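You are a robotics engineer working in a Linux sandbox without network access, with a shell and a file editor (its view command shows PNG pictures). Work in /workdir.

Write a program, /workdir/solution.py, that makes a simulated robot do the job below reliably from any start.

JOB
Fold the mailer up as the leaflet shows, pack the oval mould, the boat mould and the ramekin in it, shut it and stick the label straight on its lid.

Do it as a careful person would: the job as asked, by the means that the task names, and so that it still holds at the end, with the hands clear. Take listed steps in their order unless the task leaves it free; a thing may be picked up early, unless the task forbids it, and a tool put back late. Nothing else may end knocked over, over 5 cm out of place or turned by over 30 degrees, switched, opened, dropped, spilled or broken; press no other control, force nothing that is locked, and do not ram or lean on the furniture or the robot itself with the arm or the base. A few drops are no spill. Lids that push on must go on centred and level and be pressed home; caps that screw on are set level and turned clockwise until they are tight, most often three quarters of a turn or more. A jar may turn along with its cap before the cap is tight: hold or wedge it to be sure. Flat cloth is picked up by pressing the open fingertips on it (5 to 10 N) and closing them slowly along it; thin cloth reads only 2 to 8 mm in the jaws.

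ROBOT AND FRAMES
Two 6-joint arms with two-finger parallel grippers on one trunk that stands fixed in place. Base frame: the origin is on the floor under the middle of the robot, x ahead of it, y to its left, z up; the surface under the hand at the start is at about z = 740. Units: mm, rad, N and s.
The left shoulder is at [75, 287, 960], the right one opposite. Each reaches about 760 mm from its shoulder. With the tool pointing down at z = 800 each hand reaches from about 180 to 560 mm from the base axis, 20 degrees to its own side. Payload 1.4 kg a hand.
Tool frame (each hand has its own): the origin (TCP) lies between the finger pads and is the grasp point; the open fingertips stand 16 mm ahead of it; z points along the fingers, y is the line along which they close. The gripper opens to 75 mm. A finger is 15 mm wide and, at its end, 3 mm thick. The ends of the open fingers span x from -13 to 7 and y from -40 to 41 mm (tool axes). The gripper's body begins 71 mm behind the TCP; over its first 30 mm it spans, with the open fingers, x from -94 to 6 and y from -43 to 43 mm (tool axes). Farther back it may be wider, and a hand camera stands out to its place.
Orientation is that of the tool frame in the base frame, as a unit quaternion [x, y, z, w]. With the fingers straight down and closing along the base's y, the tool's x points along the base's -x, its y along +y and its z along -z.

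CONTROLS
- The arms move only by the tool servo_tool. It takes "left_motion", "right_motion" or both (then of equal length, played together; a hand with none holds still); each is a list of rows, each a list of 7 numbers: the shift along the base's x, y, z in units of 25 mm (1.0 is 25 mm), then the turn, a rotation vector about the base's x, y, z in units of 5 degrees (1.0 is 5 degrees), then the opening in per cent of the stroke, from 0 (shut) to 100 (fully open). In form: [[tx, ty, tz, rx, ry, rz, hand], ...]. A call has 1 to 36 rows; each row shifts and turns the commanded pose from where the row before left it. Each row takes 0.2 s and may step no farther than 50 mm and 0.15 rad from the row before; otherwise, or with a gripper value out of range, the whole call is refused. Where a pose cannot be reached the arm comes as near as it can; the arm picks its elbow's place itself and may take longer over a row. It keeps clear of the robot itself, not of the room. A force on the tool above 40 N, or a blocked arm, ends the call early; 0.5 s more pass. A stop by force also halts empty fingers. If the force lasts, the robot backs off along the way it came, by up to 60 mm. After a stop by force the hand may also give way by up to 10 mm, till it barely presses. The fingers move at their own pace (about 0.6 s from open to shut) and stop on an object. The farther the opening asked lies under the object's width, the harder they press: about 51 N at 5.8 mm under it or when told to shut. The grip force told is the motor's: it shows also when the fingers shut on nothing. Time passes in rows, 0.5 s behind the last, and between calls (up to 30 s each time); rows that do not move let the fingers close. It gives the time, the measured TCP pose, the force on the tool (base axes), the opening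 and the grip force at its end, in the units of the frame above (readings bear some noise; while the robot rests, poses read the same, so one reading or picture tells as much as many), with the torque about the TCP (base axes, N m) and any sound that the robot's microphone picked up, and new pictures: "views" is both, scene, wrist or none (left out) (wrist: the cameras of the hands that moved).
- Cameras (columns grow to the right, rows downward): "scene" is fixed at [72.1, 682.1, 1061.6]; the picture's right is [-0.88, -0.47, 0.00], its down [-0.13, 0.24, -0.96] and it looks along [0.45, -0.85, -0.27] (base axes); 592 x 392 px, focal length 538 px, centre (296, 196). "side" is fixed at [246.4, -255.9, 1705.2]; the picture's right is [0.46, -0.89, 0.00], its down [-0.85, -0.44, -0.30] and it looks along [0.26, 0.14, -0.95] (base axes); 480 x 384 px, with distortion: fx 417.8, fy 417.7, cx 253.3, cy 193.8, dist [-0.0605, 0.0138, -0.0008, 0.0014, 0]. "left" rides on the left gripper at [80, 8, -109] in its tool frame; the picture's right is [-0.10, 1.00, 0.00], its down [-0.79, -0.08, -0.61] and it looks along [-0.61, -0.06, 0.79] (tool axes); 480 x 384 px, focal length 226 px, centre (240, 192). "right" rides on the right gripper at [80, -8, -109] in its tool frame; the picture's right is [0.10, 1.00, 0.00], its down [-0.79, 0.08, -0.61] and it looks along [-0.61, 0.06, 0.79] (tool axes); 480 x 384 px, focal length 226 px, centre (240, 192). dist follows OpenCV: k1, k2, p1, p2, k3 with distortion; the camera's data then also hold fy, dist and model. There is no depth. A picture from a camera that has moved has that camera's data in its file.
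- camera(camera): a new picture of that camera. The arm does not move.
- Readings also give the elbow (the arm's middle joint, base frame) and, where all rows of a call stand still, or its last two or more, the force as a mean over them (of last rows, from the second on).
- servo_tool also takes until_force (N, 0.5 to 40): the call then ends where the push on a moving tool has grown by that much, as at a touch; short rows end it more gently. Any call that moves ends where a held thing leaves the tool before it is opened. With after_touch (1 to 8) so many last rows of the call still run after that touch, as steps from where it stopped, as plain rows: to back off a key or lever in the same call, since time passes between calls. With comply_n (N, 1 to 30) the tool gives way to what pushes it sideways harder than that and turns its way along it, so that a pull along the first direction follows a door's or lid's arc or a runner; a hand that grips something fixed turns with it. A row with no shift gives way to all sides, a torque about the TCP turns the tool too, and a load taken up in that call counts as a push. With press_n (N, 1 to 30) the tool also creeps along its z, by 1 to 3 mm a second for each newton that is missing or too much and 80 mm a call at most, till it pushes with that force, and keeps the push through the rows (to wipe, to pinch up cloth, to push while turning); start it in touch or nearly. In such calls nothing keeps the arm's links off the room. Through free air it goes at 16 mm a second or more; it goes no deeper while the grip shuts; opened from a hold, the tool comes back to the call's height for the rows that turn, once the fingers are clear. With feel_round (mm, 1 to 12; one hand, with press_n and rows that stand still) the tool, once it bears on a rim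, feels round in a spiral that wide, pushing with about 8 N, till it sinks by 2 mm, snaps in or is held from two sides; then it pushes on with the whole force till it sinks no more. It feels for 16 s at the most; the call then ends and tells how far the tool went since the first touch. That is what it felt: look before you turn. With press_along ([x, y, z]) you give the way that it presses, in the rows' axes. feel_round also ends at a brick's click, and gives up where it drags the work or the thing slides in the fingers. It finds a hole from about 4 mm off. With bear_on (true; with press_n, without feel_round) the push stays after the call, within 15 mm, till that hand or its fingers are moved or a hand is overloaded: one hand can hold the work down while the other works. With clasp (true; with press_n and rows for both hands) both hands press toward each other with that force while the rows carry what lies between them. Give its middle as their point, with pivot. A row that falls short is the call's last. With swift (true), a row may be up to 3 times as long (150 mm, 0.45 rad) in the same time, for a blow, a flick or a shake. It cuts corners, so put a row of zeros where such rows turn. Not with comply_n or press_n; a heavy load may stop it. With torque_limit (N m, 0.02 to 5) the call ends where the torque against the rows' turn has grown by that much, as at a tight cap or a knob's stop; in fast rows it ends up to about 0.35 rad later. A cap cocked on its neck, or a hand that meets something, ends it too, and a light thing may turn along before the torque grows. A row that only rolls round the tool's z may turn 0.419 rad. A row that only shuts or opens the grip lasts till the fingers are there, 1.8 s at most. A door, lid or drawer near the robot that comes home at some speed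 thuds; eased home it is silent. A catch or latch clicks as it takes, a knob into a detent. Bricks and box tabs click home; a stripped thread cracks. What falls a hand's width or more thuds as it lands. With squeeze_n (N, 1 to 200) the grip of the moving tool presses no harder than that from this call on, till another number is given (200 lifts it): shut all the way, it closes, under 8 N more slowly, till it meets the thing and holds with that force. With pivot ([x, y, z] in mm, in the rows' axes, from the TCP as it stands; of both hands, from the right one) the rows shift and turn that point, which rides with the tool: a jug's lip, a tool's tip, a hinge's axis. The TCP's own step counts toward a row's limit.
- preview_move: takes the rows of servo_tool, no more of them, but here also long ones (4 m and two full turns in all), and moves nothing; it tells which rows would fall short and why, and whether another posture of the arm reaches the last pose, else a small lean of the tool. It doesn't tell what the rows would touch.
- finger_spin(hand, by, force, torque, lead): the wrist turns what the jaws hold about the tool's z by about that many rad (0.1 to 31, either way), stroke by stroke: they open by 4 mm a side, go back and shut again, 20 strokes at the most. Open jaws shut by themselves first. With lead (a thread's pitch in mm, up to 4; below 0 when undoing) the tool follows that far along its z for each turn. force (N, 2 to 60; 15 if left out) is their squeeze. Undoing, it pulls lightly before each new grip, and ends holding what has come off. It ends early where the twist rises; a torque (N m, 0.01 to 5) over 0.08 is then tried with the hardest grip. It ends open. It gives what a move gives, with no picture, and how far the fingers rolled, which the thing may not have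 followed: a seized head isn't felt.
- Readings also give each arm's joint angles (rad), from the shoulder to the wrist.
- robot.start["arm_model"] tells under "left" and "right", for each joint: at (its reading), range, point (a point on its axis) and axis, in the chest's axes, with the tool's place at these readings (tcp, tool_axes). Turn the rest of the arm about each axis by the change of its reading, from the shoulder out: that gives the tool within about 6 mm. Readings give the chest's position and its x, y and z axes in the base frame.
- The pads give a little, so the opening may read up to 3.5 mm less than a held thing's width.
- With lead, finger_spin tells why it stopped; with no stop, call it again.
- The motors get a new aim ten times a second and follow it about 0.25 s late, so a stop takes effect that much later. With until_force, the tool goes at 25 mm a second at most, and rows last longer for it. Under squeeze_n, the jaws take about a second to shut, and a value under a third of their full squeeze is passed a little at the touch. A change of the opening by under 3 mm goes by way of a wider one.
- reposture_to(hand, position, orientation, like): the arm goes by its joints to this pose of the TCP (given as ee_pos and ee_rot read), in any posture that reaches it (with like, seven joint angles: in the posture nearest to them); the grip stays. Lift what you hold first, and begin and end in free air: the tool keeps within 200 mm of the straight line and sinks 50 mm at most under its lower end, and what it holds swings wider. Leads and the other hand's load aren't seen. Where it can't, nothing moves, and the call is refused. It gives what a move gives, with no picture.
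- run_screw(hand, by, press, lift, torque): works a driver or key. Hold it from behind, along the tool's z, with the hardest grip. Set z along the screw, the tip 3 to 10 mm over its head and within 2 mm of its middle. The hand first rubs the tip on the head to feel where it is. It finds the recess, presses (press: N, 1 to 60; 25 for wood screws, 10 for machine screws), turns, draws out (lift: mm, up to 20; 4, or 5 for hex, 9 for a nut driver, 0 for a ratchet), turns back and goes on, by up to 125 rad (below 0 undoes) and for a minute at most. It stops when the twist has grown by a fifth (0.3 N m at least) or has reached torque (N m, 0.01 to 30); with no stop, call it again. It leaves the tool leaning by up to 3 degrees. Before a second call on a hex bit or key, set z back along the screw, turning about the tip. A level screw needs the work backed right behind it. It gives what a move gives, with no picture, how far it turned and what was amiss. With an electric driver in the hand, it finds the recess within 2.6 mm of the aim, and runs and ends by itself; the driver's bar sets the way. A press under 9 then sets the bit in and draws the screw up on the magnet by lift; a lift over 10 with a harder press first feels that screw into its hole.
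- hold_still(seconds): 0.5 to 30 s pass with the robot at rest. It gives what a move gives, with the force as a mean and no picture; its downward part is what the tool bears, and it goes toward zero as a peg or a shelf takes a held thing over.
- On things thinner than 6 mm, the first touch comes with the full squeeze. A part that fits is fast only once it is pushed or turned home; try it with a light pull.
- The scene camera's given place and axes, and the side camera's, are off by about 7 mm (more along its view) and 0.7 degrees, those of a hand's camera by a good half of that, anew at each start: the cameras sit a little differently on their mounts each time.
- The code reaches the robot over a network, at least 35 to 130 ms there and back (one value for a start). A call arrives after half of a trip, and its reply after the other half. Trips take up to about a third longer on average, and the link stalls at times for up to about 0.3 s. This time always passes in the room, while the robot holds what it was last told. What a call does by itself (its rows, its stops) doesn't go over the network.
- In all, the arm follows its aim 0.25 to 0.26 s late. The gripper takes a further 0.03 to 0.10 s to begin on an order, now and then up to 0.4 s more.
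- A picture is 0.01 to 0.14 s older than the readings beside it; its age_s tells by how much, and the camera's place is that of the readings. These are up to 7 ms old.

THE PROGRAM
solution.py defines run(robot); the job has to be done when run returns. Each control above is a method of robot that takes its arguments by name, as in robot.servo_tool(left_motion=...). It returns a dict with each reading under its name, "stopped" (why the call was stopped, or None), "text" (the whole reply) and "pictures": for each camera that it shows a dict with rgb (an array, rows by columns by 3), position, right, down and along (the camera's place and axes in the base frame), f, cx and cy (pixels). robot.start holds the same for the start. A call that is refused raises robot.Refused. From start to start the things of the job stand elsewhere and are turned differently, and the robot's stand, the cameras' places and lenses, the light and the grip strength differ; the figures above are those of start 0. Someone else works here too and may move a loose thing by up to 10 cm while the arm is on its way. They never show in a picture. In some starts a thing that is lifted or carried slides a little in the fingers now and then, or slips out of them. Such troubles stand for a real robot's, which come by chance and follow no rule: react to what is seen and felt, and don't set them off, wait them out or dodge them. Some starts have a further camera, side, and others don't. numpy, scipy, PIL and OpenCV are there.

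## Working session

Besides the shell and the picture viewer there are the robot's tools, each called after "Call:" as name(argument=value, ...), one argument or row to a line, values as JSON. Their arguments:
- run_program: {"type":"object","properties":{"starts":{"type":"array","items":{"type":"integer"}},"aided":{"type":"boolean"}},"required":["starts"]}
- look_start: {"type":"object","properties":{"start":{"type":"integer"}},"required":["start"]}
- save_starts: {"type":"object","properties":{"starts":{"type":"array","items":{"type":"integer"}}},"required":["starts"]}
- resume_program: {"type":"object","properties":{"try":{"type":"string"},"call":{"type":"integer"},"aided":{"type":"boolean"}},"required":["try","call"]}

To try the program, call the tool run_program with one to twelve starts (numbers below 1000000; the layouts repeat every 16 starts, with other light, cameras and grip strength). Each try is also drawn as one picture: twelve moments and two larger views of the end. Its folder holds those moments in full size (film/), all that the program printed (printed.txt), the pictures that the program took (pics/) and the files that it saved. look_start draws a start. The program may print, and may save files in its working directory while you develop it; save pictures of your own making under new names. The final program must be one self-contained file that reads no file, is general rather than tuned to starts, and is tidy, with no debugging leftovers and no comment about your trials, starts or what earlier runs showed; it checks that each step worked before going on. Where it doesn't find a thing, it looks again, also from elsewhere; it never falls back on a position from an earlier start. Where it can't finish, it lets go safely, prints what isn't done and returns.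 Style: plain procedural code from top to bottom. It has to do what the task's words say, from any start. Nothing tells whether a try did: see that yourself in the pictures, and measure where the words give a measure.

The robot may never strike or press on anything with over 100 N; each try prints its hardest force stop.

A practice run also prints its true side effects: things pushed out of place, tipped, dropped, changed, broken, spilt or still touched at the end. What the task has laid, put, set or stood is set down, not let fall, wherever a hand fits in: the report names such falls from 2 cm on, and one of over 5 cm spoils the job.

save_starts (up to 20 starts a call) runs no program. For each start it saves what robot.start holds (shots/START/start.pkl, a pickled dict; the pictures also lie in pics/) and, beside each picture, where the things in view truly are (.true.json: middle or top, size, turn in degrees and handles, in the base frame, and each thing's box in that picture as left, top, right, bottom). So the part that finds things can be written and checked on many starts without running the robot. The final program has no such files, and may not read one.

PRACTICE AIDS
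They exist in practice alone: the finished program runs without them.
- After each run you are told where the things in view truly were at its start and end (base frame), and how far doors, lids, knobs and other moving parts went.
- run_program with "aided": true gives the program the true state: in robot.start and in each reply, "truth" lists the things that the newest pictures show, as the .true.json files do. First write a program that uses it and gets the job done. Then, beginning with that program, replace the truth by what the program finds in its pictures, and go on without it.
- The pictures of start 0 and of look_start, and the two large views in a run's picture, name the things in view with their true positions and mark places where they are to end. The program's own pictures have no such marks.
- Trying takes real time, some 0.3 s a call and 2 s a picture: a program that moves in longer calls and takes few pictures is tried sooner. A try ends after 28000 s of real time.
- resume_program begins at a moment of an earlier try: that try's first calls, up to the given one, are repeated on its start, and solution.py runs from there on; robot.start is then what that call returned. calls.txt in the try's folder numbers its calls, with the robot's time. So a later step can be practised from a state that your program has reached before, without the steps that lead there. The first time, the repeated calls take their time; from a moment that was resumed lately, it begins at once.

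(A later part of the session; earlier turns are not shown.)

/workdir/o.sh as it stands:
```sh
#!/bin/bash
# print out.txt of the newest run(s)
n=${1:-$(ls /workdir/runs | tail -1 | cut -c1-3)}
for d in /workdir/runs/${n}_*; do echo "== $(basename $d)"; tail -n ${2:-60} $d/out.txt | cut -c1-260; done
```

Call:
run_program(
  starts=[8,9,12],
  aided=true,
)

```text
start 8: the program ran to its end; ended at 147 s after 96 calls; force stops 0; side effects: none; picture: runs/089_start8/film.png
truly, at the start (base frame, mm): mailer middle [275.0, -117.0, 741.0], turned -90.0 degrees; oval mould middle [281.0, -426.0, 749.0], turned -66.0 degrees; mailer inside top [279.0, -117.0, 743.0], turned -90.0 degrees; boat mould middle [511.0, 170.0, 748.0], turned 128.0 degrees; ramekin middle [419.0, 116.0, 751.0], turned -2.0 degrees; label middle [448.0, -364.0, 815.0], turned -71.0 degrees; plain silver cup middle [268.0, 375.0, 753.0], turned -141.0 degrees; fluted gold cup middle [344.0, 375.0, 753.0], turned -141.0 degrees; plain silver cup middle [268.0, 450.0, 753.0], turned -154.0 degrees; mailer right wall top middle [276.0, -267.0, 741.0], turned to -0.0 degrees (shut 90.0, open 0.0); fluted gold cup middle [344.0, 450.0, 753.0], turned -154.0 degrees; mailer right outer wall middle [276.0, -234.0, 741.0], turned to -0.0 degrees (shut 90.0, open 0.0); mailer right inner wall middle [276.0, -298.0, 741.0], turned to -0.0 degrees (shut 90.0, open 0.0); plain silver cup middle [268.0, 300.0, 753.0], turned -128.0 degrees; mailer right back ear middle [355.0, -224.0, 741.0], turned to 0.0 degrees (shut 90.0, open 0.0); fluted gold cup middle [344.0, 300.0, 753.0], turned -128.0 degrees
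truly, at the end (base frame, mm): mailer middle [320.0, -47.0, 742.0], turned -91.0 degrees; oval mould middle [281.0, -426.0, 749.0], turned -66.0 degrees; mailer inside top [324.0, -47.0, 743.0], turned -91.0 degrees; boat mould middle [511.0, 170.0, 748.0], turned 128.0 degrees; ramekin middle [417.0, 215.0, 751.0], turned -66.0 degrees; label middle [448.0, -364.0, 815.0], turned -71.0 degrees; mailer left outer wall middle [322.0, 70.0, 742.0], turned to -0.0 degrees (shut 90.0, open 0.0); mailer left wall top middle [322.0, 103.0, 742.0], turned to 0.3 degrees (shut 90.0, open 0.0); mailer left front ear middle [242.0, 61.0, 742.0], turned to 0.0 degrees (shut 90.0, open 0.0); mailer left back ear middle [401.0, 59.0, 742.0], turned to 0.0 degrees (shut 90.0, open 0.0); mailer front wall middle [240.0, -46.0, 742.0], turned to 0.1 degrees (shut 90.0, open 0.0); mailer back wall middle [401.0, -48.0, 742.0], turned to 0.0 degrees (shut 90.0, open 0.0); mailer left inner wall middle [322.0, 134.0, 742.0], turned to -0.0 degrees (shut 90.0, open 0.0); mailer right inner wall middle [317.0, -228.0, 742.0], turned to -0.0 degrees (shut 90.0, open 0.0); mailer right wall top middle [318.0, -197.0, 742.0], turned to 0.5 degrees (shut 90.0, open 0.0); mailer left lid wing middle [481.0, 49.0, 742.0], turned to 0.0 degrees (shut 90.0, open 0.0)
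truly, parts that move: mailer right wall top turns from 90 (shut) to 0 (open) degrees: -0 at the start, -0 to 0.5 on the way, 0.5 at the end; mailer right outer wall turns from 90 (shut) to 0 (open) degrees: -0 at the start, -0 to -0 on the way, -0 at the end; mailer right inner wall turns from 90 (shut) to 0 (open) degrees: -0 at the start, -0 to -0 on the way, -0 at the end; mailer right back ear turns from 90 (shut) to 0 (open) degrees: 0 at the start, 0 to 0.1 on the way, 0.1 at the end; mailer right front ear turns from 90 (shut) to 0 (open) degrees: -0 at the start, -0 to 0.1 on the way, 0.1 at the end; mailer left inner wall turns from 90 (shut) to 0 (open) degrees: -0 at the start, -0 to -0 on the way, -0 at the end; mailer left wall top turns from 90 (shut) to 0 (open) degrees: -0 at the start, -0 to 0.3 on the way, 0.3 at the end; mailer back wall turns from 90 (shut) to 0 (open) degrees: -0 at the start, -0 to -0 on the way, 0 at the end

start 9: the program ran to its end; ended at 195 s after 122 calls; force stops 1, the hardest at 40 N; side effects: none; picture: runs/089_start9/film.png
truly, at the start (base frame, mm): mailer middle [419.0, -167.0, 741.0], turned -55.0 degrees; oval mould middle [400.0, -396.0, 749.0], turned -60.0 degrees; mailer inside top [422.0, -165.0, 743.0], turned -55.0 degrees; boat mould middle [394.0, 113.0, 748.0], turned -74.0 degrees; ramekin middle [522.0, 109.0, 751.0], turned -141.0 degrees; label middle [581.0, -469.0, 815.0], turned -108.0 degrees; mailer left inner wall middle [315.0, -18.0, 741.0], turned to -0.0 degrees (shut 90.0, open 0.0); mailer left wall top middle [333.0, -44.0, 741.0], turned to -0.0 degrees (shut 90.0, open 0.0); mailer front wall middle [353.0, -213.0, 741.0], turned to 0.0 degrees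 (shut 90.0, open 0.0); mailer left outer wall middle [352.0, -70.0, 741.0], turned to -0.0 degrees (shut 90.0, open 0.0); mailer left front ear middle [292.0, -124.0, 741.0], turned to -0.0 degrees (shut 90.0, open 0.0); mailer right front ear middle [415.0, -300.0, 741.0], turned to -0.0 degrees (shut 90.0, open 0.0); mailer left back ear middle [423.0, -34.0, 741.0], turned to 0.0 degrees (shut 90.0, open 0.0); mailer right outer wall middle [486.0, -264.0, 741.0], turned to -0.0 degrees (shut 90.0, open 0.0); mailer right wall top middle [504.0, -290.0, 741.0], turned to -0.0 degrees (shut 90.0, open 0.0); mailer left lid wing middle [494.0, 5.0, 741.0], turned to 0.0 degrees (shut 90.0, open 0.0)
truly, at the end (base frame, mm): mailer middle [409.0, -55.0, 742.0], turned -86.0 degrees; oval mould middle [400.0, -396.0, 749.0], turned -60.0 degrees; mailer inside top [413.0, -55.0, 743.0], turned -86.0 degrees; boat mould middle [584.0, 161.0, 748.0], turned -150.0 degrees; ramekin middle [500.0, 167.0, 751.0], turned 166.0 degrees; label middle [581.0, -469.0, 815.0], turned -108.0 degrees; mailer left outer wall middle [401.0, 62.0, 741.0], turned to -0.0 degrees (shut 90.0, open 0.0); mailer left wall top middle [399.0, 94.0, 742.0], turned to 0.4 degrees (shut 90.0, open 0.0); mailer left front ear middle [323.0, 46.0, 742.0], turned to 0.1 degrees (shut 90.0, open 0.0); mailer left back ear middle [480.0, 57.0, 742.0], turned to 0.1 degrees (shut 90.0, open 0.0); mailer front wall middle [329.0, -61.0, 742.0], turned to 0.1 degrees (shut 90.0, open 0.0); mailer back wall middle [489.0, -50.0, 741.0], turned to 0.0 degrees (shut 90.0, open 0.0); mailer left inner wall middle [396.0, 126.0, 742.0], turned to -0.0 degrees (shut 90.0, open 0.0); mailer left lid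 wing middle [562.0, 54.0, 742.0], turned to 0.1 degrees (shut 90.0, open 0.0); mailer lid middle [568.0, -44.0, 742.0], turned to 0.0 degrees (shut 90.0, open 0.0); mailer right front ear middle [338.0, -168.0, 742.0], turned to 0.1 degrees (shut 90.0, open 0.0)
truly, parts that move: mailer left inner wall turns from 90 (shut) to 0 (open) degrees: -0 at the start, -0 to -0 on the way, -0 at the end; mailer left wall top turns from 90 (shut) to 0 (open) degrees: -0 at the start, -0 to 0.4 on the way, 0.4 at the end; mailer front wall turns from 90 (shut) to 0 (open) degrees: 0 at the start, 0 to 0.1 on the way, 0.1 at the end; mailer left outer wall turns from 90 (shut) to 0 (open) degrees: -0 at the start, -0 to -0 on the way, -0 at the end; mailer left front ear turns from 90 (shut) to 0 (open) degrees: -0 at the start, -0 to 0.1 on the way, 0.1 at the end; mailer right front ear turns from 90 (shut) to 0 (open) degrees: -0 at the start, -0 to 0.1 on the way, 0.1 at the end; mailer left back ear turns from 90 (shut) to 0 (open) degrees: 0 at the start, 0 to 0.1 on the way, 0.1 at the end; mailer right outer wall turns from 90 (shut) to 0 (open) degrees: -0 at the start, -0 to -0 on the way, 0 at the end

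start 12: the program ran to its end; ended at 226 s after 153 calls; force stops 0; side effects: none; picture: runs/089_start12/film.png
truly, at the start (base frame, mm): mailer middle [437.0, 12.0, 741.0], turned -60.0 degrees; oval mould middle [419.0, -245.0, 749.0], turned -64.0 degrees; mailer inside top [440.0, 14.0, 743.0], turned -60.0 degrees; boat mould middle [356.0, 181.0, 751.0], turned 27.0 degrees; ramekin middle [585.0, 287.0, 751.0], turned -96.0 degrees; label middle [516.0, -356.0, 815.0], turned -82.0 degrees; mailer left inner wall middle [347.0, 169.0, 741.0], turned to 0.0 degrees (shut 90.0, open 0.0); mailer left wall top middle [363.0, 142.0, 741.0], turned to -0.0 degrees (shut 90.0, open 0.0); mailer left front ear middle [315.0, 66.0, 742.0], turned to -0.0 degrees (shut 90.0, open 0.0); mailer left outer wall middle [379.0, 114.0, 741.0], turned to -0.0 degrees (shut 90.0, open 0.0); mailer right front ear middle [422.0, -121.0, 741.0], turned to -0.0 degrees (shut 90.0, open 0.0); mailer front wall middle [367.0, -28.0, 741.0], turned to -0.0 degrees (shut 90.0, open 0.0); mailer left back ear middle [452.0, 144.0, 741.0], turned to 0.0 degrees (shut 90.0, open 0.0); mailer right outer wall middle [495.0, -90.0, 741.0], turned to -0.0 degrees (shut 90.0, open 0.0); mailer back wall middle [507.0, 52.0, 741.0], turned to -0.0 degrees (shut 90.0, open 0.0); mailer right wall top middle [511.0, -118.0, 741.0], turned to 0.0 degrees (shut 90.0, open 0.0)
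truly, at the end (base frame, mm): mailer middle [411.0, -16.0, 742.0], turned -88.0 degrees; oval mould middle [389.0, -320.0, 749.0], turned -153.0 degrees; mailer inside top [415.0, -16.0, 743.0], turned -88.0 degrees; boat mould middle [397.0, 254.0, 748.0], turned 85.0 degrees; ramekin middle [585.0, 287.0, 751.0], turned -96.0 degrees; label middle [516.0, -356.0, 815.0], turned -82.0 degrees; mailer left outer wall middle [407.0, 101.0, 741.0], turned to -0.0 degrees (shut 90.0, open 0.0); mailer left wall top middle [406.0, 134.0, 742.0], turned to 0.3 degrees (shut 90.0, open 0.0); mailer left inner wall middle [405.0, 165.0, 742.0], turned to 0.3 degrees (shut 90.0, open 0.0); mailer left back ear middle [486.0, 94.0, 742.0], turned to 0.1 degrees (shut 90.0, open 0.0); mailer left front ear middle [328.0, 88.0, 742.0], turned to 0.1 degrees (shut 90.0, open 0.0); mailer back wall middle [492.0, -13.0, 742.0], turned to 0.0 degrees (shut 90.0, open 0.0); mailer front wall middle [331.0, -19.0, 742.0], turned to 0.1 degrees (shut 90.0, open 0.0); mailer left lid wing middle [567.0, 88.0, 742.0], turned to 0.0 degrees (shut 90.0, open 0.0); mailer lid middle [571.0, -10.0, 742.0], turned to -0.0 degrees (shut 90.0, open 0.0); mailer right inner wall middle [418.0, -197.0, 742.0], turned to -0.0 degrees (shut 90.0, open 0.0)
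truly, parts that move: mailer left inner wall turns from 90 (shut) to 0 (open) degrees: 0 at the start, 0 to 0.4 on the way, 0.3 at the end; mailer left wall top turns from 90 (shut) to 0 (open) degrees: -0 at the start, -0.3 to 0.3 on the way, 0.3 at the end; mailer left front ear turns from 90 (shut) to 0 (open) degrees: -0 at the start, -0 to 0.1 on the way, 0.1 at the end; mailer left outer wall turns from 90 (shut) to 0 (open) degrees: -0 at the start, -0.1 to -0 on the way, -0 at the end; mailer right front ear turns from 90 (shut) to 0 (open) degrees: -0 at the start, -0 to 0.1 on the way, 0.1 at the end; mailer front wall turns from 90 (shut) to 0 (open) degrees: -0 at the start, -0 to 0.1 on the way, 0.1 at the end; mailer left back ear turns from 90 (shut) to 0 (open) degrees: 0 at the start, 0 to 0.1 on the way, 0.1 at the end; mailer right outer wall turns from 90 (shut) to 0 (open) degrees: -0 at the start, -0 to -0 on the way, -0 at the end
```

```bash
cd /workdir; ./o.sh "" 100 | grep -v "swing\|spy\|pick\| at \[\| up \[\| cal " | cut -c1-130
```

```text
== 089_start12
34 table [ 309.  -425.2] first [400.   0.]
34 MARK cal
39 park [382. 268.] 0.0
63 boat parked [ 81.9 230.2   8. ] yaw -34 tilt 0 [740.0, 757.0] box [437.  13.] 29.0 lid=0.0 front~0.0 28.2
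66 park [ 394. -308.] -59.99999999999999
88 oval parked [-203.4 -268.     9. ] yaw 88 tilt 0 [740.0, 759.0] box [437.  13.] 29.0 lid~0.0 front~0.0 27.4
88 MARK clear
91 blank [28.2 29.7] 31.2 true [28.9 28.5]
101 drag [ 3.4 -0.5 -0. ] [ 6.   3.1 -0. ] [ 2.7 -1.1  0. ] [-2.7 -1.4  0. ]
102 drag [ 1.8  0.2 -0. ] [ 5.7  3.7 -0. ] [ 2.9 -1.1  0. ] [-2.3 -1.2  0. ]
103 drag [ 1.8  0.2 -0. ] [ 5.6  2.9 -0. ] [ 3.1 -1.1  0. ] [-1.8 -0.9  0. ]
104 drag [ 1.8  0.2 -0. ] [ 4.8  3.4 -0. ] [ 3.2 -1.1  0. ] [-1.4 -0.7  0. ]
109 blank [17.1  3.7] 13.1 true [16.6  3.1]
116 drag [ 2.2 -0.5 -0. ] [-3.6  1.9 -0. ] [ 2.4 -0.2  0. ] [-2.9 -0.5  0. ]
117 drag [ 1.6 -0.3 -0. ] [-1.9  1.9 -0. ] [ 2.5 -0.2  0. ] [-3.3 -0.3  0. ]
118 drag [ 1.6 -0.3 -0. ] [-2.2  1.6 -0. ] [ 2.6 -0.3  0. ] [-3.5 -0.1  0. ]
119 drag [ 1.6 -0.3 -0. ] [-1.4  1.9 -0. ] [ 2.8 -0.3  0. ] [-3.7  0.1  0. ]
124 blank [ 9.7 -0.3] 7.6 true [ 9.7 -1.1]
131 drag [ 2.  -0.7 -0. ] [-8.5 -0.2 -0. ] [2.  0.5 0. ] [-2.8 -0.1  0. ]
132 drag [ 1.7 -0.6 -0. ] [-5.9 -0.  -0. ] [2.2 0.4 0. ] [-3.5 -0.1  0. ]
133 drag [ 1.5 -0.6 -0. ] [-5.6 -0.  -0. ] [2.3 0.4 0. ] [-3.9 -0.1  0. ]
134 drag [ 0.4 -0.9 -0. ] [-5.3  0.5 -0. ] [2.4 0.3 0. ] [-4.3 -0.1  0. ]
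139 blank [ 5.8 -0.1] 5.1 true [ 5.7 -1.2]
148 drag [ 2.6 -2.4 -0. ] [-10.2  -0.6  -0. ] [1.9 0.2 0. ] [-2.7 -0.1  0. ]
149 drag [ 1.8 -2.  -0. ] [-9.  -0.7 -0. ] [2.1 0.  0. ] [-3.4 -0.1  0. ]
150 drag [ 2.3 -1.9 -0. ] [-7.9 -0.2 -0. ] [ 2.2 -0.1  0. ] [-4.1 -0.2  0. ]
151 drag [ 2.5 -1.9 -0. ] [-5.6 -0.4 -0. ] [ 2.4 -0.3  0. ] [-4.7 -0.2  0. ]
153 MARK straight
153 MARK end
153 END real 268 cpu 35 sim 225.6
== 089_start8
34 table [ 201.7 -534.2] first [323.7 -39.2]
34 MARK cal
39 park [418. 220.] -90.0
61 ramekin parked [142. 332.  11.] yaw 24 tilt 0 [740.0, 762.0] box [ 275. -117.] 0.0 lid~-0.0 front~-0.0 27.7
61 MARK clear
64 blank [-50.9 -76.4] -0.0 true [-49.7 -77.1]
71 drag [-1.5  1.4 -0. ] [ 8.6 10.4 -0. ] [1.7 2.5 0. ] [1.7 2.5 0. ]
72 drag [-1.9  0.1  0. ] [ 7.8  8.8 -0. ] [1.6 2.6 0. ] [2.4 3.4 0. ]
73 drag [-2.9 -0.9 -0. ] [ 7.3  8.1 -0. ] [1.4 2.7 0. ] [3.1 4.2 0. ]
74 drag [-2.4 -1.8 -0. ] [ 5.   6.3 -0. ] [1.1 2.6 0. ] [3.7 4.8 0. ]
79 blank [-12.3 -15.3] -0.6 true [-11.8 -15. ]
88 drag [ 2.8  3.6 -0. ] [ 8.9  6.5 -0. ] [1.6 2.2 0. ] [1.8 2.1 0. ]
89 drag [ 2.4  3.2 -0. ] [ 8.2  5.8 -0. ] [2.  2.7 0. ] [2.5 2.6 0. ]
90 drag [ 2.   1.7 -0. ] [ 6.9  4.8 -0. ] [2.3 3.2 0. ] [3.1 3.  0. ]
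91 drag [ 1.3  1.6 -0. ] [ 6.1  4.5 -0. ] [2.6 3.4 0. ] [3.6 3.4 0. ]
96 blank [-5.6 -6.8] -1.1 true [-4.8 -7. ]
96 MARK straight
96 MARK end
96 END real 164 cpu 30 sim None
== 089_start9
34 table [ 290.7 -576.3] first [400. -45.]
34 MARK cal
40 park [490. 172.] -90.0
65 ramekin parked [257.9 227.1  11. ] yaw 41 tilt 0 [740.0, 762.0] box [ 419. -167.] 35.0 lid~-0.0 front=0.0 28.7
68 park [574. 160.] -59.99999999999999
76 STOP stopped in row 4 (left hand): the force on the tool passed its limit a
86 boat parked [323.3 174.    8. ] yaw 85 tilt 0 [740.0, 757.0] box [ 419. -167.] 35.0 lid~-0.0 front=0.0 28.4
86 MARK clear
89 blank [  10.5 -115.8] 34.7 true [   6.9 -118.1]
97 drag [ 2.3 -2.6 -0. ] [-7.8  4.2 -0. ] [1.2 2.9 0. ] [-1.9  2.4  0. ]
98 drag [ 2.  -2.4 -0. ] [-7.3  3.6 -0. ] [1.3 2.7 0. ] [-2.6  2.8  0. ]
99 drag [ 1.9 -2.5 -0. ] [-7.1  3.4 -0. ] [1.5 2.4 0. ] [-3.3  3.1  0. ]
100 drag [ 1.3 -3.5 -0. ] [-5.6  3.  -0. ] [1.7 2.2 0. ] [-3.9  3.4  0. ]
105 blank [ -8.2 -17.8] 9.1 true [ -8.3 -18. ]
114 drag [ 5.6  2.2 -0. ] [-5.   4.6 -0. ] [2.3 1.7 0. ] [-1.4  2.3  0. ]
115 drag [ 5.6  2.1 -0. ] [-5.1  3.8 -0. ] [2.9 1.9 0. ] [-1.9  2.8  0. ]
116 drag [ 4.   1.7 -0. ] [-4.1  4.1 -0. ] [3.4 2.1 0. ] [-2.4  3.2  0. ]
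117 drag [ 3.4  0.7 -0. ] [-3.5  2.7 -0. ] [3.8 2.3 0. ] [-2.9  3.6  0. ]
122 blank [-1.9 -6.3] 3.8 true [-2.2 -6. ]
122 MARK straight
122 MARK end
122 END real 224 cpu 35 sim None
```

```bash
cd /workdir && wc -l *.py && cat mk.sh o.sh && cat core.py ops.py
```

```text
    47 begin.py
   156 cal.py
    26 calan.py
    35 calan2.py
    20 calan3.py
   116 core.py
    22 dev.py
    19 devlog.py
    39 exp1.py
    10 exp10.py
    16 exp11.py
    38 exp12.py
    17 exp13.py
    34 exp2.py
    18 exp3.py
     4 exp4.py
    11 exp5.py
    17 exp6.py
    13 exp7.py
     9 exp8.py
    15 exp9.py
    99 find.py
    38 kin.py
    28 label.py
    91 lid.py
    73 lid_070.py
    91 lid_075.py
    71 lid_old.py
    17 mont.py
    69 mountfit.py
    79 ops.py
    58 outl.py
    57 outl2.py
   107 pack.py
    22 replay.py
    54 room.py
    25 seen.py
    21 shape.py
     5 solution.py
   149 steps.py
    11 t1.py
    15 t2.py
    27 t3.py
     6 t4.py
   100 vis.py
    97 viz.py
  2092 total
#!/bin/bash
# usage: mk.sh module func [run mark]   -> writes stub; prints call number for resume
RES=None
if [ -n "$3" ]; then RES="'/workdir/runs/$3/mark_$4.pkl'"; python3 -c "import pickle;print('resume call',pickle.load(open($RES,'rb'))[0])"; fi
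cat > /workdir/solution.py <<EE
import sys,os
os.environ['OPENBLAS_NUM_THREADS']='1'
sys.path.insert(0,'/workdir')
import dev,$1
def run(robot): dev.launch(robot,$1.$2,$RES)
EE
#!/bin/bash
# print out.txt of the newest run(s)
n=${1:-$(ls /workdir/runs | tail -1 | cut -c1-3)}
for d in /workdir/runs/${n}_*; do echo "== $(basename $d)"; tail -n ${2:-60} $d/out.txt | cut -c1-260; done
import numpy as np
from kin import *
HANDS=('left','right')
OTHER={'left':'right','right':'left'}
KP=np.array([80,80,80,10,10,10.])
BAND=np.radians([[-0.55,-1.7,-1.5,-1.0,-0.75,-0.85],[0.55,1.6,0.9,1.1,0.65,0.8]])
PLAY=np.radians([0.11,0.1,0.05,0.05,0.07,0.03])
FLEX=np.radians([0,0.13,0.1,0.6,0.7,0.2])
LAG=np.array([0,0,0,0.8,0.8,0.8])
TIP=np.array([1,0,16.])
TABLE=740.
S={}
def mark(name): pass
def sag(h,q):
    T,P,A=fk(h,q)
    c=np.array([(P[1]+P[2])/2,(P[2]+P[3])/2,(P[3]+P[4])/2,P[5],T[:3,3]+T[:3,:3]@[-35,0,-90]]); m=np.array([1.2,0.9,0.45,0.35,0.7])*9.81e-3
    tau=[0]+[A[j]@np.cross(m[j-1:]@(c[j-1:]-P[j]),[0,0,-1]) for j in range(1,6)]
    return FLEX*(tau-np.array([0,7,6,0.3,0,0]))
def begin(r):
    for h in HANDS:
        q=six(r,h)
        S[h]=dict(q=q,qc=q.copy(),Tc=readpose(r,h),band=BAND.copy(),way=np.zeros(6),off=np.zeros(6),grip=r[h+'_width'],F=np.zeros(3))
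        S[h]['aim']=true_pose(h)
    S['r']=r
def joints(h):
    s=S[h]; return s['q']+s['off']+sag(h,s['q'])
def true_pose(h): return fk(h,joints(h))[0]
def at(T,p): return np.asarray(p,float)@T[:3,:3].T+T[:3,3]
def tip(h,pt=TIP): return at(true_pose(h),pt)
def tool(az,tilt,roll,p,pt=TIP):
    R=rotv([0,0,np.radians(az)])@rotv([0,np.radians(180-tilt),0])@rotv([0,0,np.radians(roll)])
    return pose(R,np.array(p,float)-R@pt)
def shifted(T,d): return pose(T[:3,:3],T[:3,3]+d)
def line(T0,T1,step=25,rstep=0.1,pt=TIP):
    a,b=at(T0,pt),at(T1,pt); rv=logr(T1[:3,:3]@T0[:3,:3].T)
    n=int(max(1,np.ceil(np.linalg.norm(b-a)/step),np.ceil(np.linalg.norm(rv)/rstep)))
    out=[]
    for t in np.arange(1,n+1)/n:
        R=rotv(rv*t)@T0[:3,:3]; out.append(pose(R,a+(b-a)*t-R@pt))
    return out
def commands(h,track):
    s=S[h]; q=(s['qd'] if np.any(s['F'][:3]) and 'qd' in s else s['q']).copy(); way=s['way'].copy(); seed=joints(h); out=[]; driven=np.zeros(6,bool); first=q; worst=0
    for T,g,F in track:
        seed,err=ik(h,T,seed)
        worst=max(worst,err)
        qd=seed-s['off']; qd=qd-sag(h,qd); d=qd-q; go=np.abs(d)>np.radians([0.06,0.06,0.08,0.12,0.15,0.3])
        way=np.where(go,np.sign(d),way); q=np.where(go,qd,q); driven|=go
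        load=np.zeros(6)
        if np.any(F[:3]):
            Tt,P,A=fk(h,seed); load=(np.cross(A,at(Tt,F[3:6] if len(F)>3 else TIP)-P)@F[:3]+(A@F[6:] if len(F)>6 else 0))/1000/KP
        lead=np.where(way>0,s['band'][1],np.where(way<0,s['band'][0],0))
        out.append((q+lead+load,g,way,q))
    if worst>3: print('UNREACH',h,round(worst),T[:3,3].round())
    if worst>40: raise RuntimeError('out of reach')
    qs=np.array([first]+[o[3] for o in out]); haste=np.r_[LAG*(qs[2:]-qs[:-2])/2,np.zeros((1,6))]
    over=np.max([np.maximum(o[0]-HI,LO-o[0]) for o in out],0)
    if over.max()>0.02: print('CLIP',h,np.degrees(np.maximum(over,0)).round())
    return [(np.clip(o[0]+d,LO,HI),*o[1:]) for o,d in zip(out,haste)],driven
def take(r):
    S['r']=r; S.setdefault('heard',[]).extend(w for w in('click','thud') if w in r['text'])
    for h in HANDS: S[h]['q']=six(r,h)-PLAY*S[h]['way']
def rows_for(plan,n):
    """rows of servo_tool that lead through the planned joint commands, and the plan's index for each row"""
    last={h:S[h]['Tc'] for h in plan}; rows={h:[] for h in plan}; index=[]
    for k in range(n):
        Ts={h:fk(h,plan[h][k][0])[0] for h in plan}
        ds={h:np.r_[Ts[h][:3,3]-last[h][:3,3],logr(Ts[h][:3,:3]@last[h][:3,:3].T)] for h in plan}
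        m=int(max(max(np.linalg.norm(d[:3])/49,np.linalg.norm(d[3:])/0.148) for d in ds.values()))+1
        for h,d in ds.items():
            rows[h]+=[[*map(float,d[:3]/m/25),*map(float,np.degrees(d[3:])/m/5),float(np.clip(plan[h][k][1]/0.75,0,100))]]*m
        last=Ts; index+=[k]*m
    return rows,index,last
def play(robot,tracks,views='none',learn=True,again=3,**opts):
    n=max(len(t) for t in tracks.values()); tracks={h:t+t[-1:]*(n-len(t)) for h,t in tracks.items()}; plan={}; driven={}
    for h,t in tracks.items(): plan[h],driven[h]=commands(h,[(T,t[k-1][1] if 0<k<n-1 else w,F) for k,(T,w,F) in enumerate(t)])
    rows,index,last=rows_for(plan,n)
    for a in range(0,len(index),36):
        r=robot.servo_tool(views=views if a+36>=len(index) else 'none',**{h+'_motion':rows[h][a:a+36] for h in plan},**opts)
        for h in plan: S[h]['way']=plan[h][-1][2]; S[h]['grip']=tracks[h][-1][1]
        take(r)
        if r['stopped']:
            print('STOP',r['stopped'][:70])
            idle={h:[(S[h]['aim'],S[h]['grip'],S[h]['F'])] for h in HANDS if h not in plan}
            for h in HANDS:
                S[h].update(qc=six(r,h),Tc=readpose(r,h))
                if h in plan or not np.any(S[h]['F'][:3]): S[h].update(way=np.zeros(6),aim=true_pose(h),F=np.zeros(3))
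            if 'left the tool' not in r['stopped'] or not again or any(S[h].get('load') for h in plan): return r
            k=index[min(a+int(r['stopped'].split('row ')[1].split()[0]),len(index)-1)]
            return play(robot,{**idle,**{h:t[k:]+t[-1:] for h,t in tracks.items()}},views,False,again-1,**opts)
        for k in r:
            if 'reach' in k or 'clear' in k: print('NOTE',k,r[k])
    for h in plan:
        s=S[h]; s.update(qc=plan[h][-1][0],qd=plan[h][-1][3],Tc=last[h],aim=tracks[h][-1][0],F=tracks[h][-1][2])
        if learn and not np.any(s['F'][:3]):
            short=np.clip(plan[h][-1][3]-s['q'],-0.01,0.01)
            for j in np.flatnonzero(driven[h]): s['band'][int(s['way'][j]>0),j]+=0.6*short[j]
    return r
def track(h,poses,grip=None,F=(0,0,0),step=25,rstep=0.1,still=1,start=None):
    g=S[h]['grip'] if grip is None else grip; T0=S[h]['aim'] if start is None else start; out=[]
    for T in poses: out+=line(T0,T,step,rstep); T0=T
    return [(T,g,np.array(F,float)) for T in out+[T0]*still]
def miss(h): return tip(h)-at(S[h]['aim'],TIP)
def settle(robot,hands,tol=1.2):
    for i in range(4):
        off=[h for h in hands if np.linalg.norm(miss(h))>tol]
        if not off: break
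        play(robot,{h:track(h,[],still=1) for h in off})
def go(robot,h,*poses,views='none',tol=None,learn=True,opts={},**kw):
    r=play(robot,{h:track(h,poses,**kw)},views,learn,**opts)
    if tol is not None: settle(robot,[h],tol)
    return S['r']
def lean(h,back,out,spin,p,pt=TIP):
    """tool pose with its point pt at p; the wrist leans toward the robot and to the hand's own side, and spin turns the camera from the robot to that side"""
    s=SIDE[h]; k=np.sin(np.radians(spin))**2; turn=lambda *v:rotv(np.radians(v))
    R=turn(0,-back*k,0)@turn(-out*s,0,0)@turn(0,-back*(1-k),0)@turn(0,0,-spin*s)@np.diag([-1.,1,-1])
    return pose(R,np.array(p,float)-R@pt)
from cal import *
from dev import P,mark
import dev
def bt(az,tilt,roll,p,pt=TIP): return S['box']@tool(az,tilt,roll,p,pt)
def bv(F): return S['box'][:3,:3]@np.array(F,float)
def where(h,pt=TIP): return at(inv(S['box']),tip(h,pt)).round(1)
def finger(side,w=75): return np.array([1,side*w/2,16.])
def hold(robot,h,az,tilt,roll,p,F=12,grip=0):
    go(robot,h,bt(az,tilt,roll,[p[0],p[1],90]),bt(az,tilt,roll,[p[0],p[1],15]),grip=grip,step=35,tol=2)
    go(robot,h,bt(az,tilt,roll,[p[0],p[1],4]),step=5,learn=False)
    go(robot,h,F=(0,0,-F),still=3)
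def seq(h,items,g=None,step=8,pt=TIP):
    out=[];T0=S[h]['aim']; g=S[h]['grip'] if g is None else g
    for T,F in items:
        out+=[(t,g,np.r_[bv(F),pt]) for t in line(T0,T,step,0.1,pt)]; T0=T
    return out+[out[-1]]
def A(*names):
    t={dev.short(a['name']):a['now'] for a in dev.R[0].known.values() if 'now' in a}
    new={dev.short(a['name']) for a in dev.R[0].last.get('truth') or []}
    return ' '.join(f"{n}{'=' if n in new else '~'}{t.get(n,'?')}" for n in names)
def bl(h,att,p,pt=TIP): return S['box']@lean(h,*att,[p[0],p[1]*SIDE[h],p[2]],pt)
def press(robot,h,att,p,F=18,grip=0,z=3):
    go(robot,h,bl(h,att,[*p,z+40]),bl(h,att,[*p,z+10]),grip=grip,step=35,tol=2.5)
    play(robot,{h:track(h,[bl(h,att,[*p,z])],step=5,still=0)+track(h,[],F=(0,0,-F),still=3,start=bl(h,att,[*p,z]))})
def polar(c,r,a): return c[0]+r*np.cos(np.radians(a)),c[1]+r*np.sin(np.radians(a))
def key(att,p,w=0,F=(0,0,0)): return np.r_[att,p,w,F].astype(float)
def kpose(h,k,side=0):
    s=SIDE[h]; pt=np.array([1,side*s*k[6]/2,16.])
    return S['box']@lean(h,*k[:3],k[3:6]*[1,s,1],pt),k[6],np.r_[bv(k[7:]*[1,s,1]),pt]
def path(h,keys,side=0,step=8,fast=30,still=1):
    T,w,F=kpose(h,keys[0],side); F0=F if np.any(S[h]['F'][:3]) else np.zeros(3)
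    out=[(t,w,F0) for t in line(S[h]['aim'],T,fast,0.13)[:-1]]+[(T,w,F)]
    for a,b in zip(keys,keys[1:]):
        n=int(max(1,np.ceil(np.linalg.norm((b-a)[3:6])/step),np.ceil(np.abs(b-a)[:3].max()/6),np.ceil(abs(b-a)[6]/12),np.ceil(np.abs(b-a)[7:].max()/6)))
        out+=[kpose(h,a+(b-a)*t,side) for t in np.arange(1,n+1)/n]
    return out+out[-1:]*still
def run_keys(robot,h,*keys,views='none',tol=None,**kw):
    play(robot,{h:path(h,keys,**kw)},views)
    if tol: settle(robot,[h],tol)
def cs(a): return np.cos(np.radians(a)),np.sin(np.radians(a))
def press(robot,h,att,p,F=18,w=0,z=3):
    run_keys(robot,h,key(att,[*p,z+45],w),key(att,[*p,z+10],w),step=20,tol=2.5)
    run_keys(robot,h,key(att,[*p,z+10],w),key(att,[*p,z],w),key(att,[*p,z],w,(0,0,-F)),step=5,still=2)
def at_box(h,side=0): return where(h,np.array([1,side*SIDE[h]*S['r'][h+'_width']/2,16.]))*[1,SIDE[h],1]
L,R='left','right'
def true_box():
    a=[a for a in dev.R[0].known.values() if a['name']=='mailer'][0]
    return planar(a['centre'][0],a['centre'][1],a['yaw']+90)
def angles():
    m={'front wall':'front','back wall':'back','lid':'lid','tuck flap':'flap'}
    for s,t in(('left','L'),('right','R')):
        m.update({f'{s} outer wall':'outer'+t,f'{s} wall top':'top'+t,f'{s} inner wall':'inner'+t,f'{s} front ear':'fear'+t,f'{s} back ear':'bear'+t,f'{s} lid wing':'wing'+t})
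    return {m[a['name'][7:]]:a['now'] for a in dev.R[0].known.values() if 'now' in a and a['name'][7:] in m}
def sync():
    if 'G' not in S: S['G']=S['box']@inv(true_box())
    S['box']=S['G']@true_box(); S['ang']={'lid':4,**S.get('ang',{}),**angles()}
def both(robot,views='none',**ks): return play(robot,ks,views)
def yielding(h,p,n):
    T,P_,A_=fk(h,joints(h)); return ((np.cross(A_,p-P_)@n)**2/KP).sum()/1000
def push(robot,h,keys,N,side=0,most=14,slack=4,grow=0,log=None,step=6):
    """follow keys whose last three entries give the way of the load, and adapt the push to how far the tip lags"""
    for a,b in zip(keys,keys[1:]):
        N+=grow
        for _ in range(3):
            k=lambda k:np.r_[k[:7],k[7:]*N]
            play(robot,{h:path(h,[k(a),k(b)],side,step)[1:]}); a=b
            T,_,F=kpose(h,b,side); p=tip(h,F[3:]); lag=(at(T,F[3:])-p)@F[:3]
            if log: P(log,b[3:6],at_box(h,side),'N',round(N,1),'lag',round(lag,1))
            N=np.clip(N+0.9*lag/yielding(h,p,F[:3]),0.1,most)
            if lag<slack or N==most: break
    return N
def spot(name,x,y,off,**ang):
    """a point beside a panel, given as on the flat blank, and the panel's inward normal"""
    T=frames(ang)[IDX[name]]; return at(T,[x,y,THICK/2+off]),T[:3,2]
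def ramp(t,ts,vs): return np.interp(t,ts,vs)
def trace(robot,h,tr,n=2,names=(),side=0):
    for i in range(0,len(tr),n):
        play(robot,{h:tr[i:i+n]}); T,_,F=tr[i:i+n][-1]
        P(' tr',(at(inv(S['box'])@T,F[3:] if len(F)>3 else TIP)*[1,SIDE[h],1]),at_box(h,side),A(*names))
```

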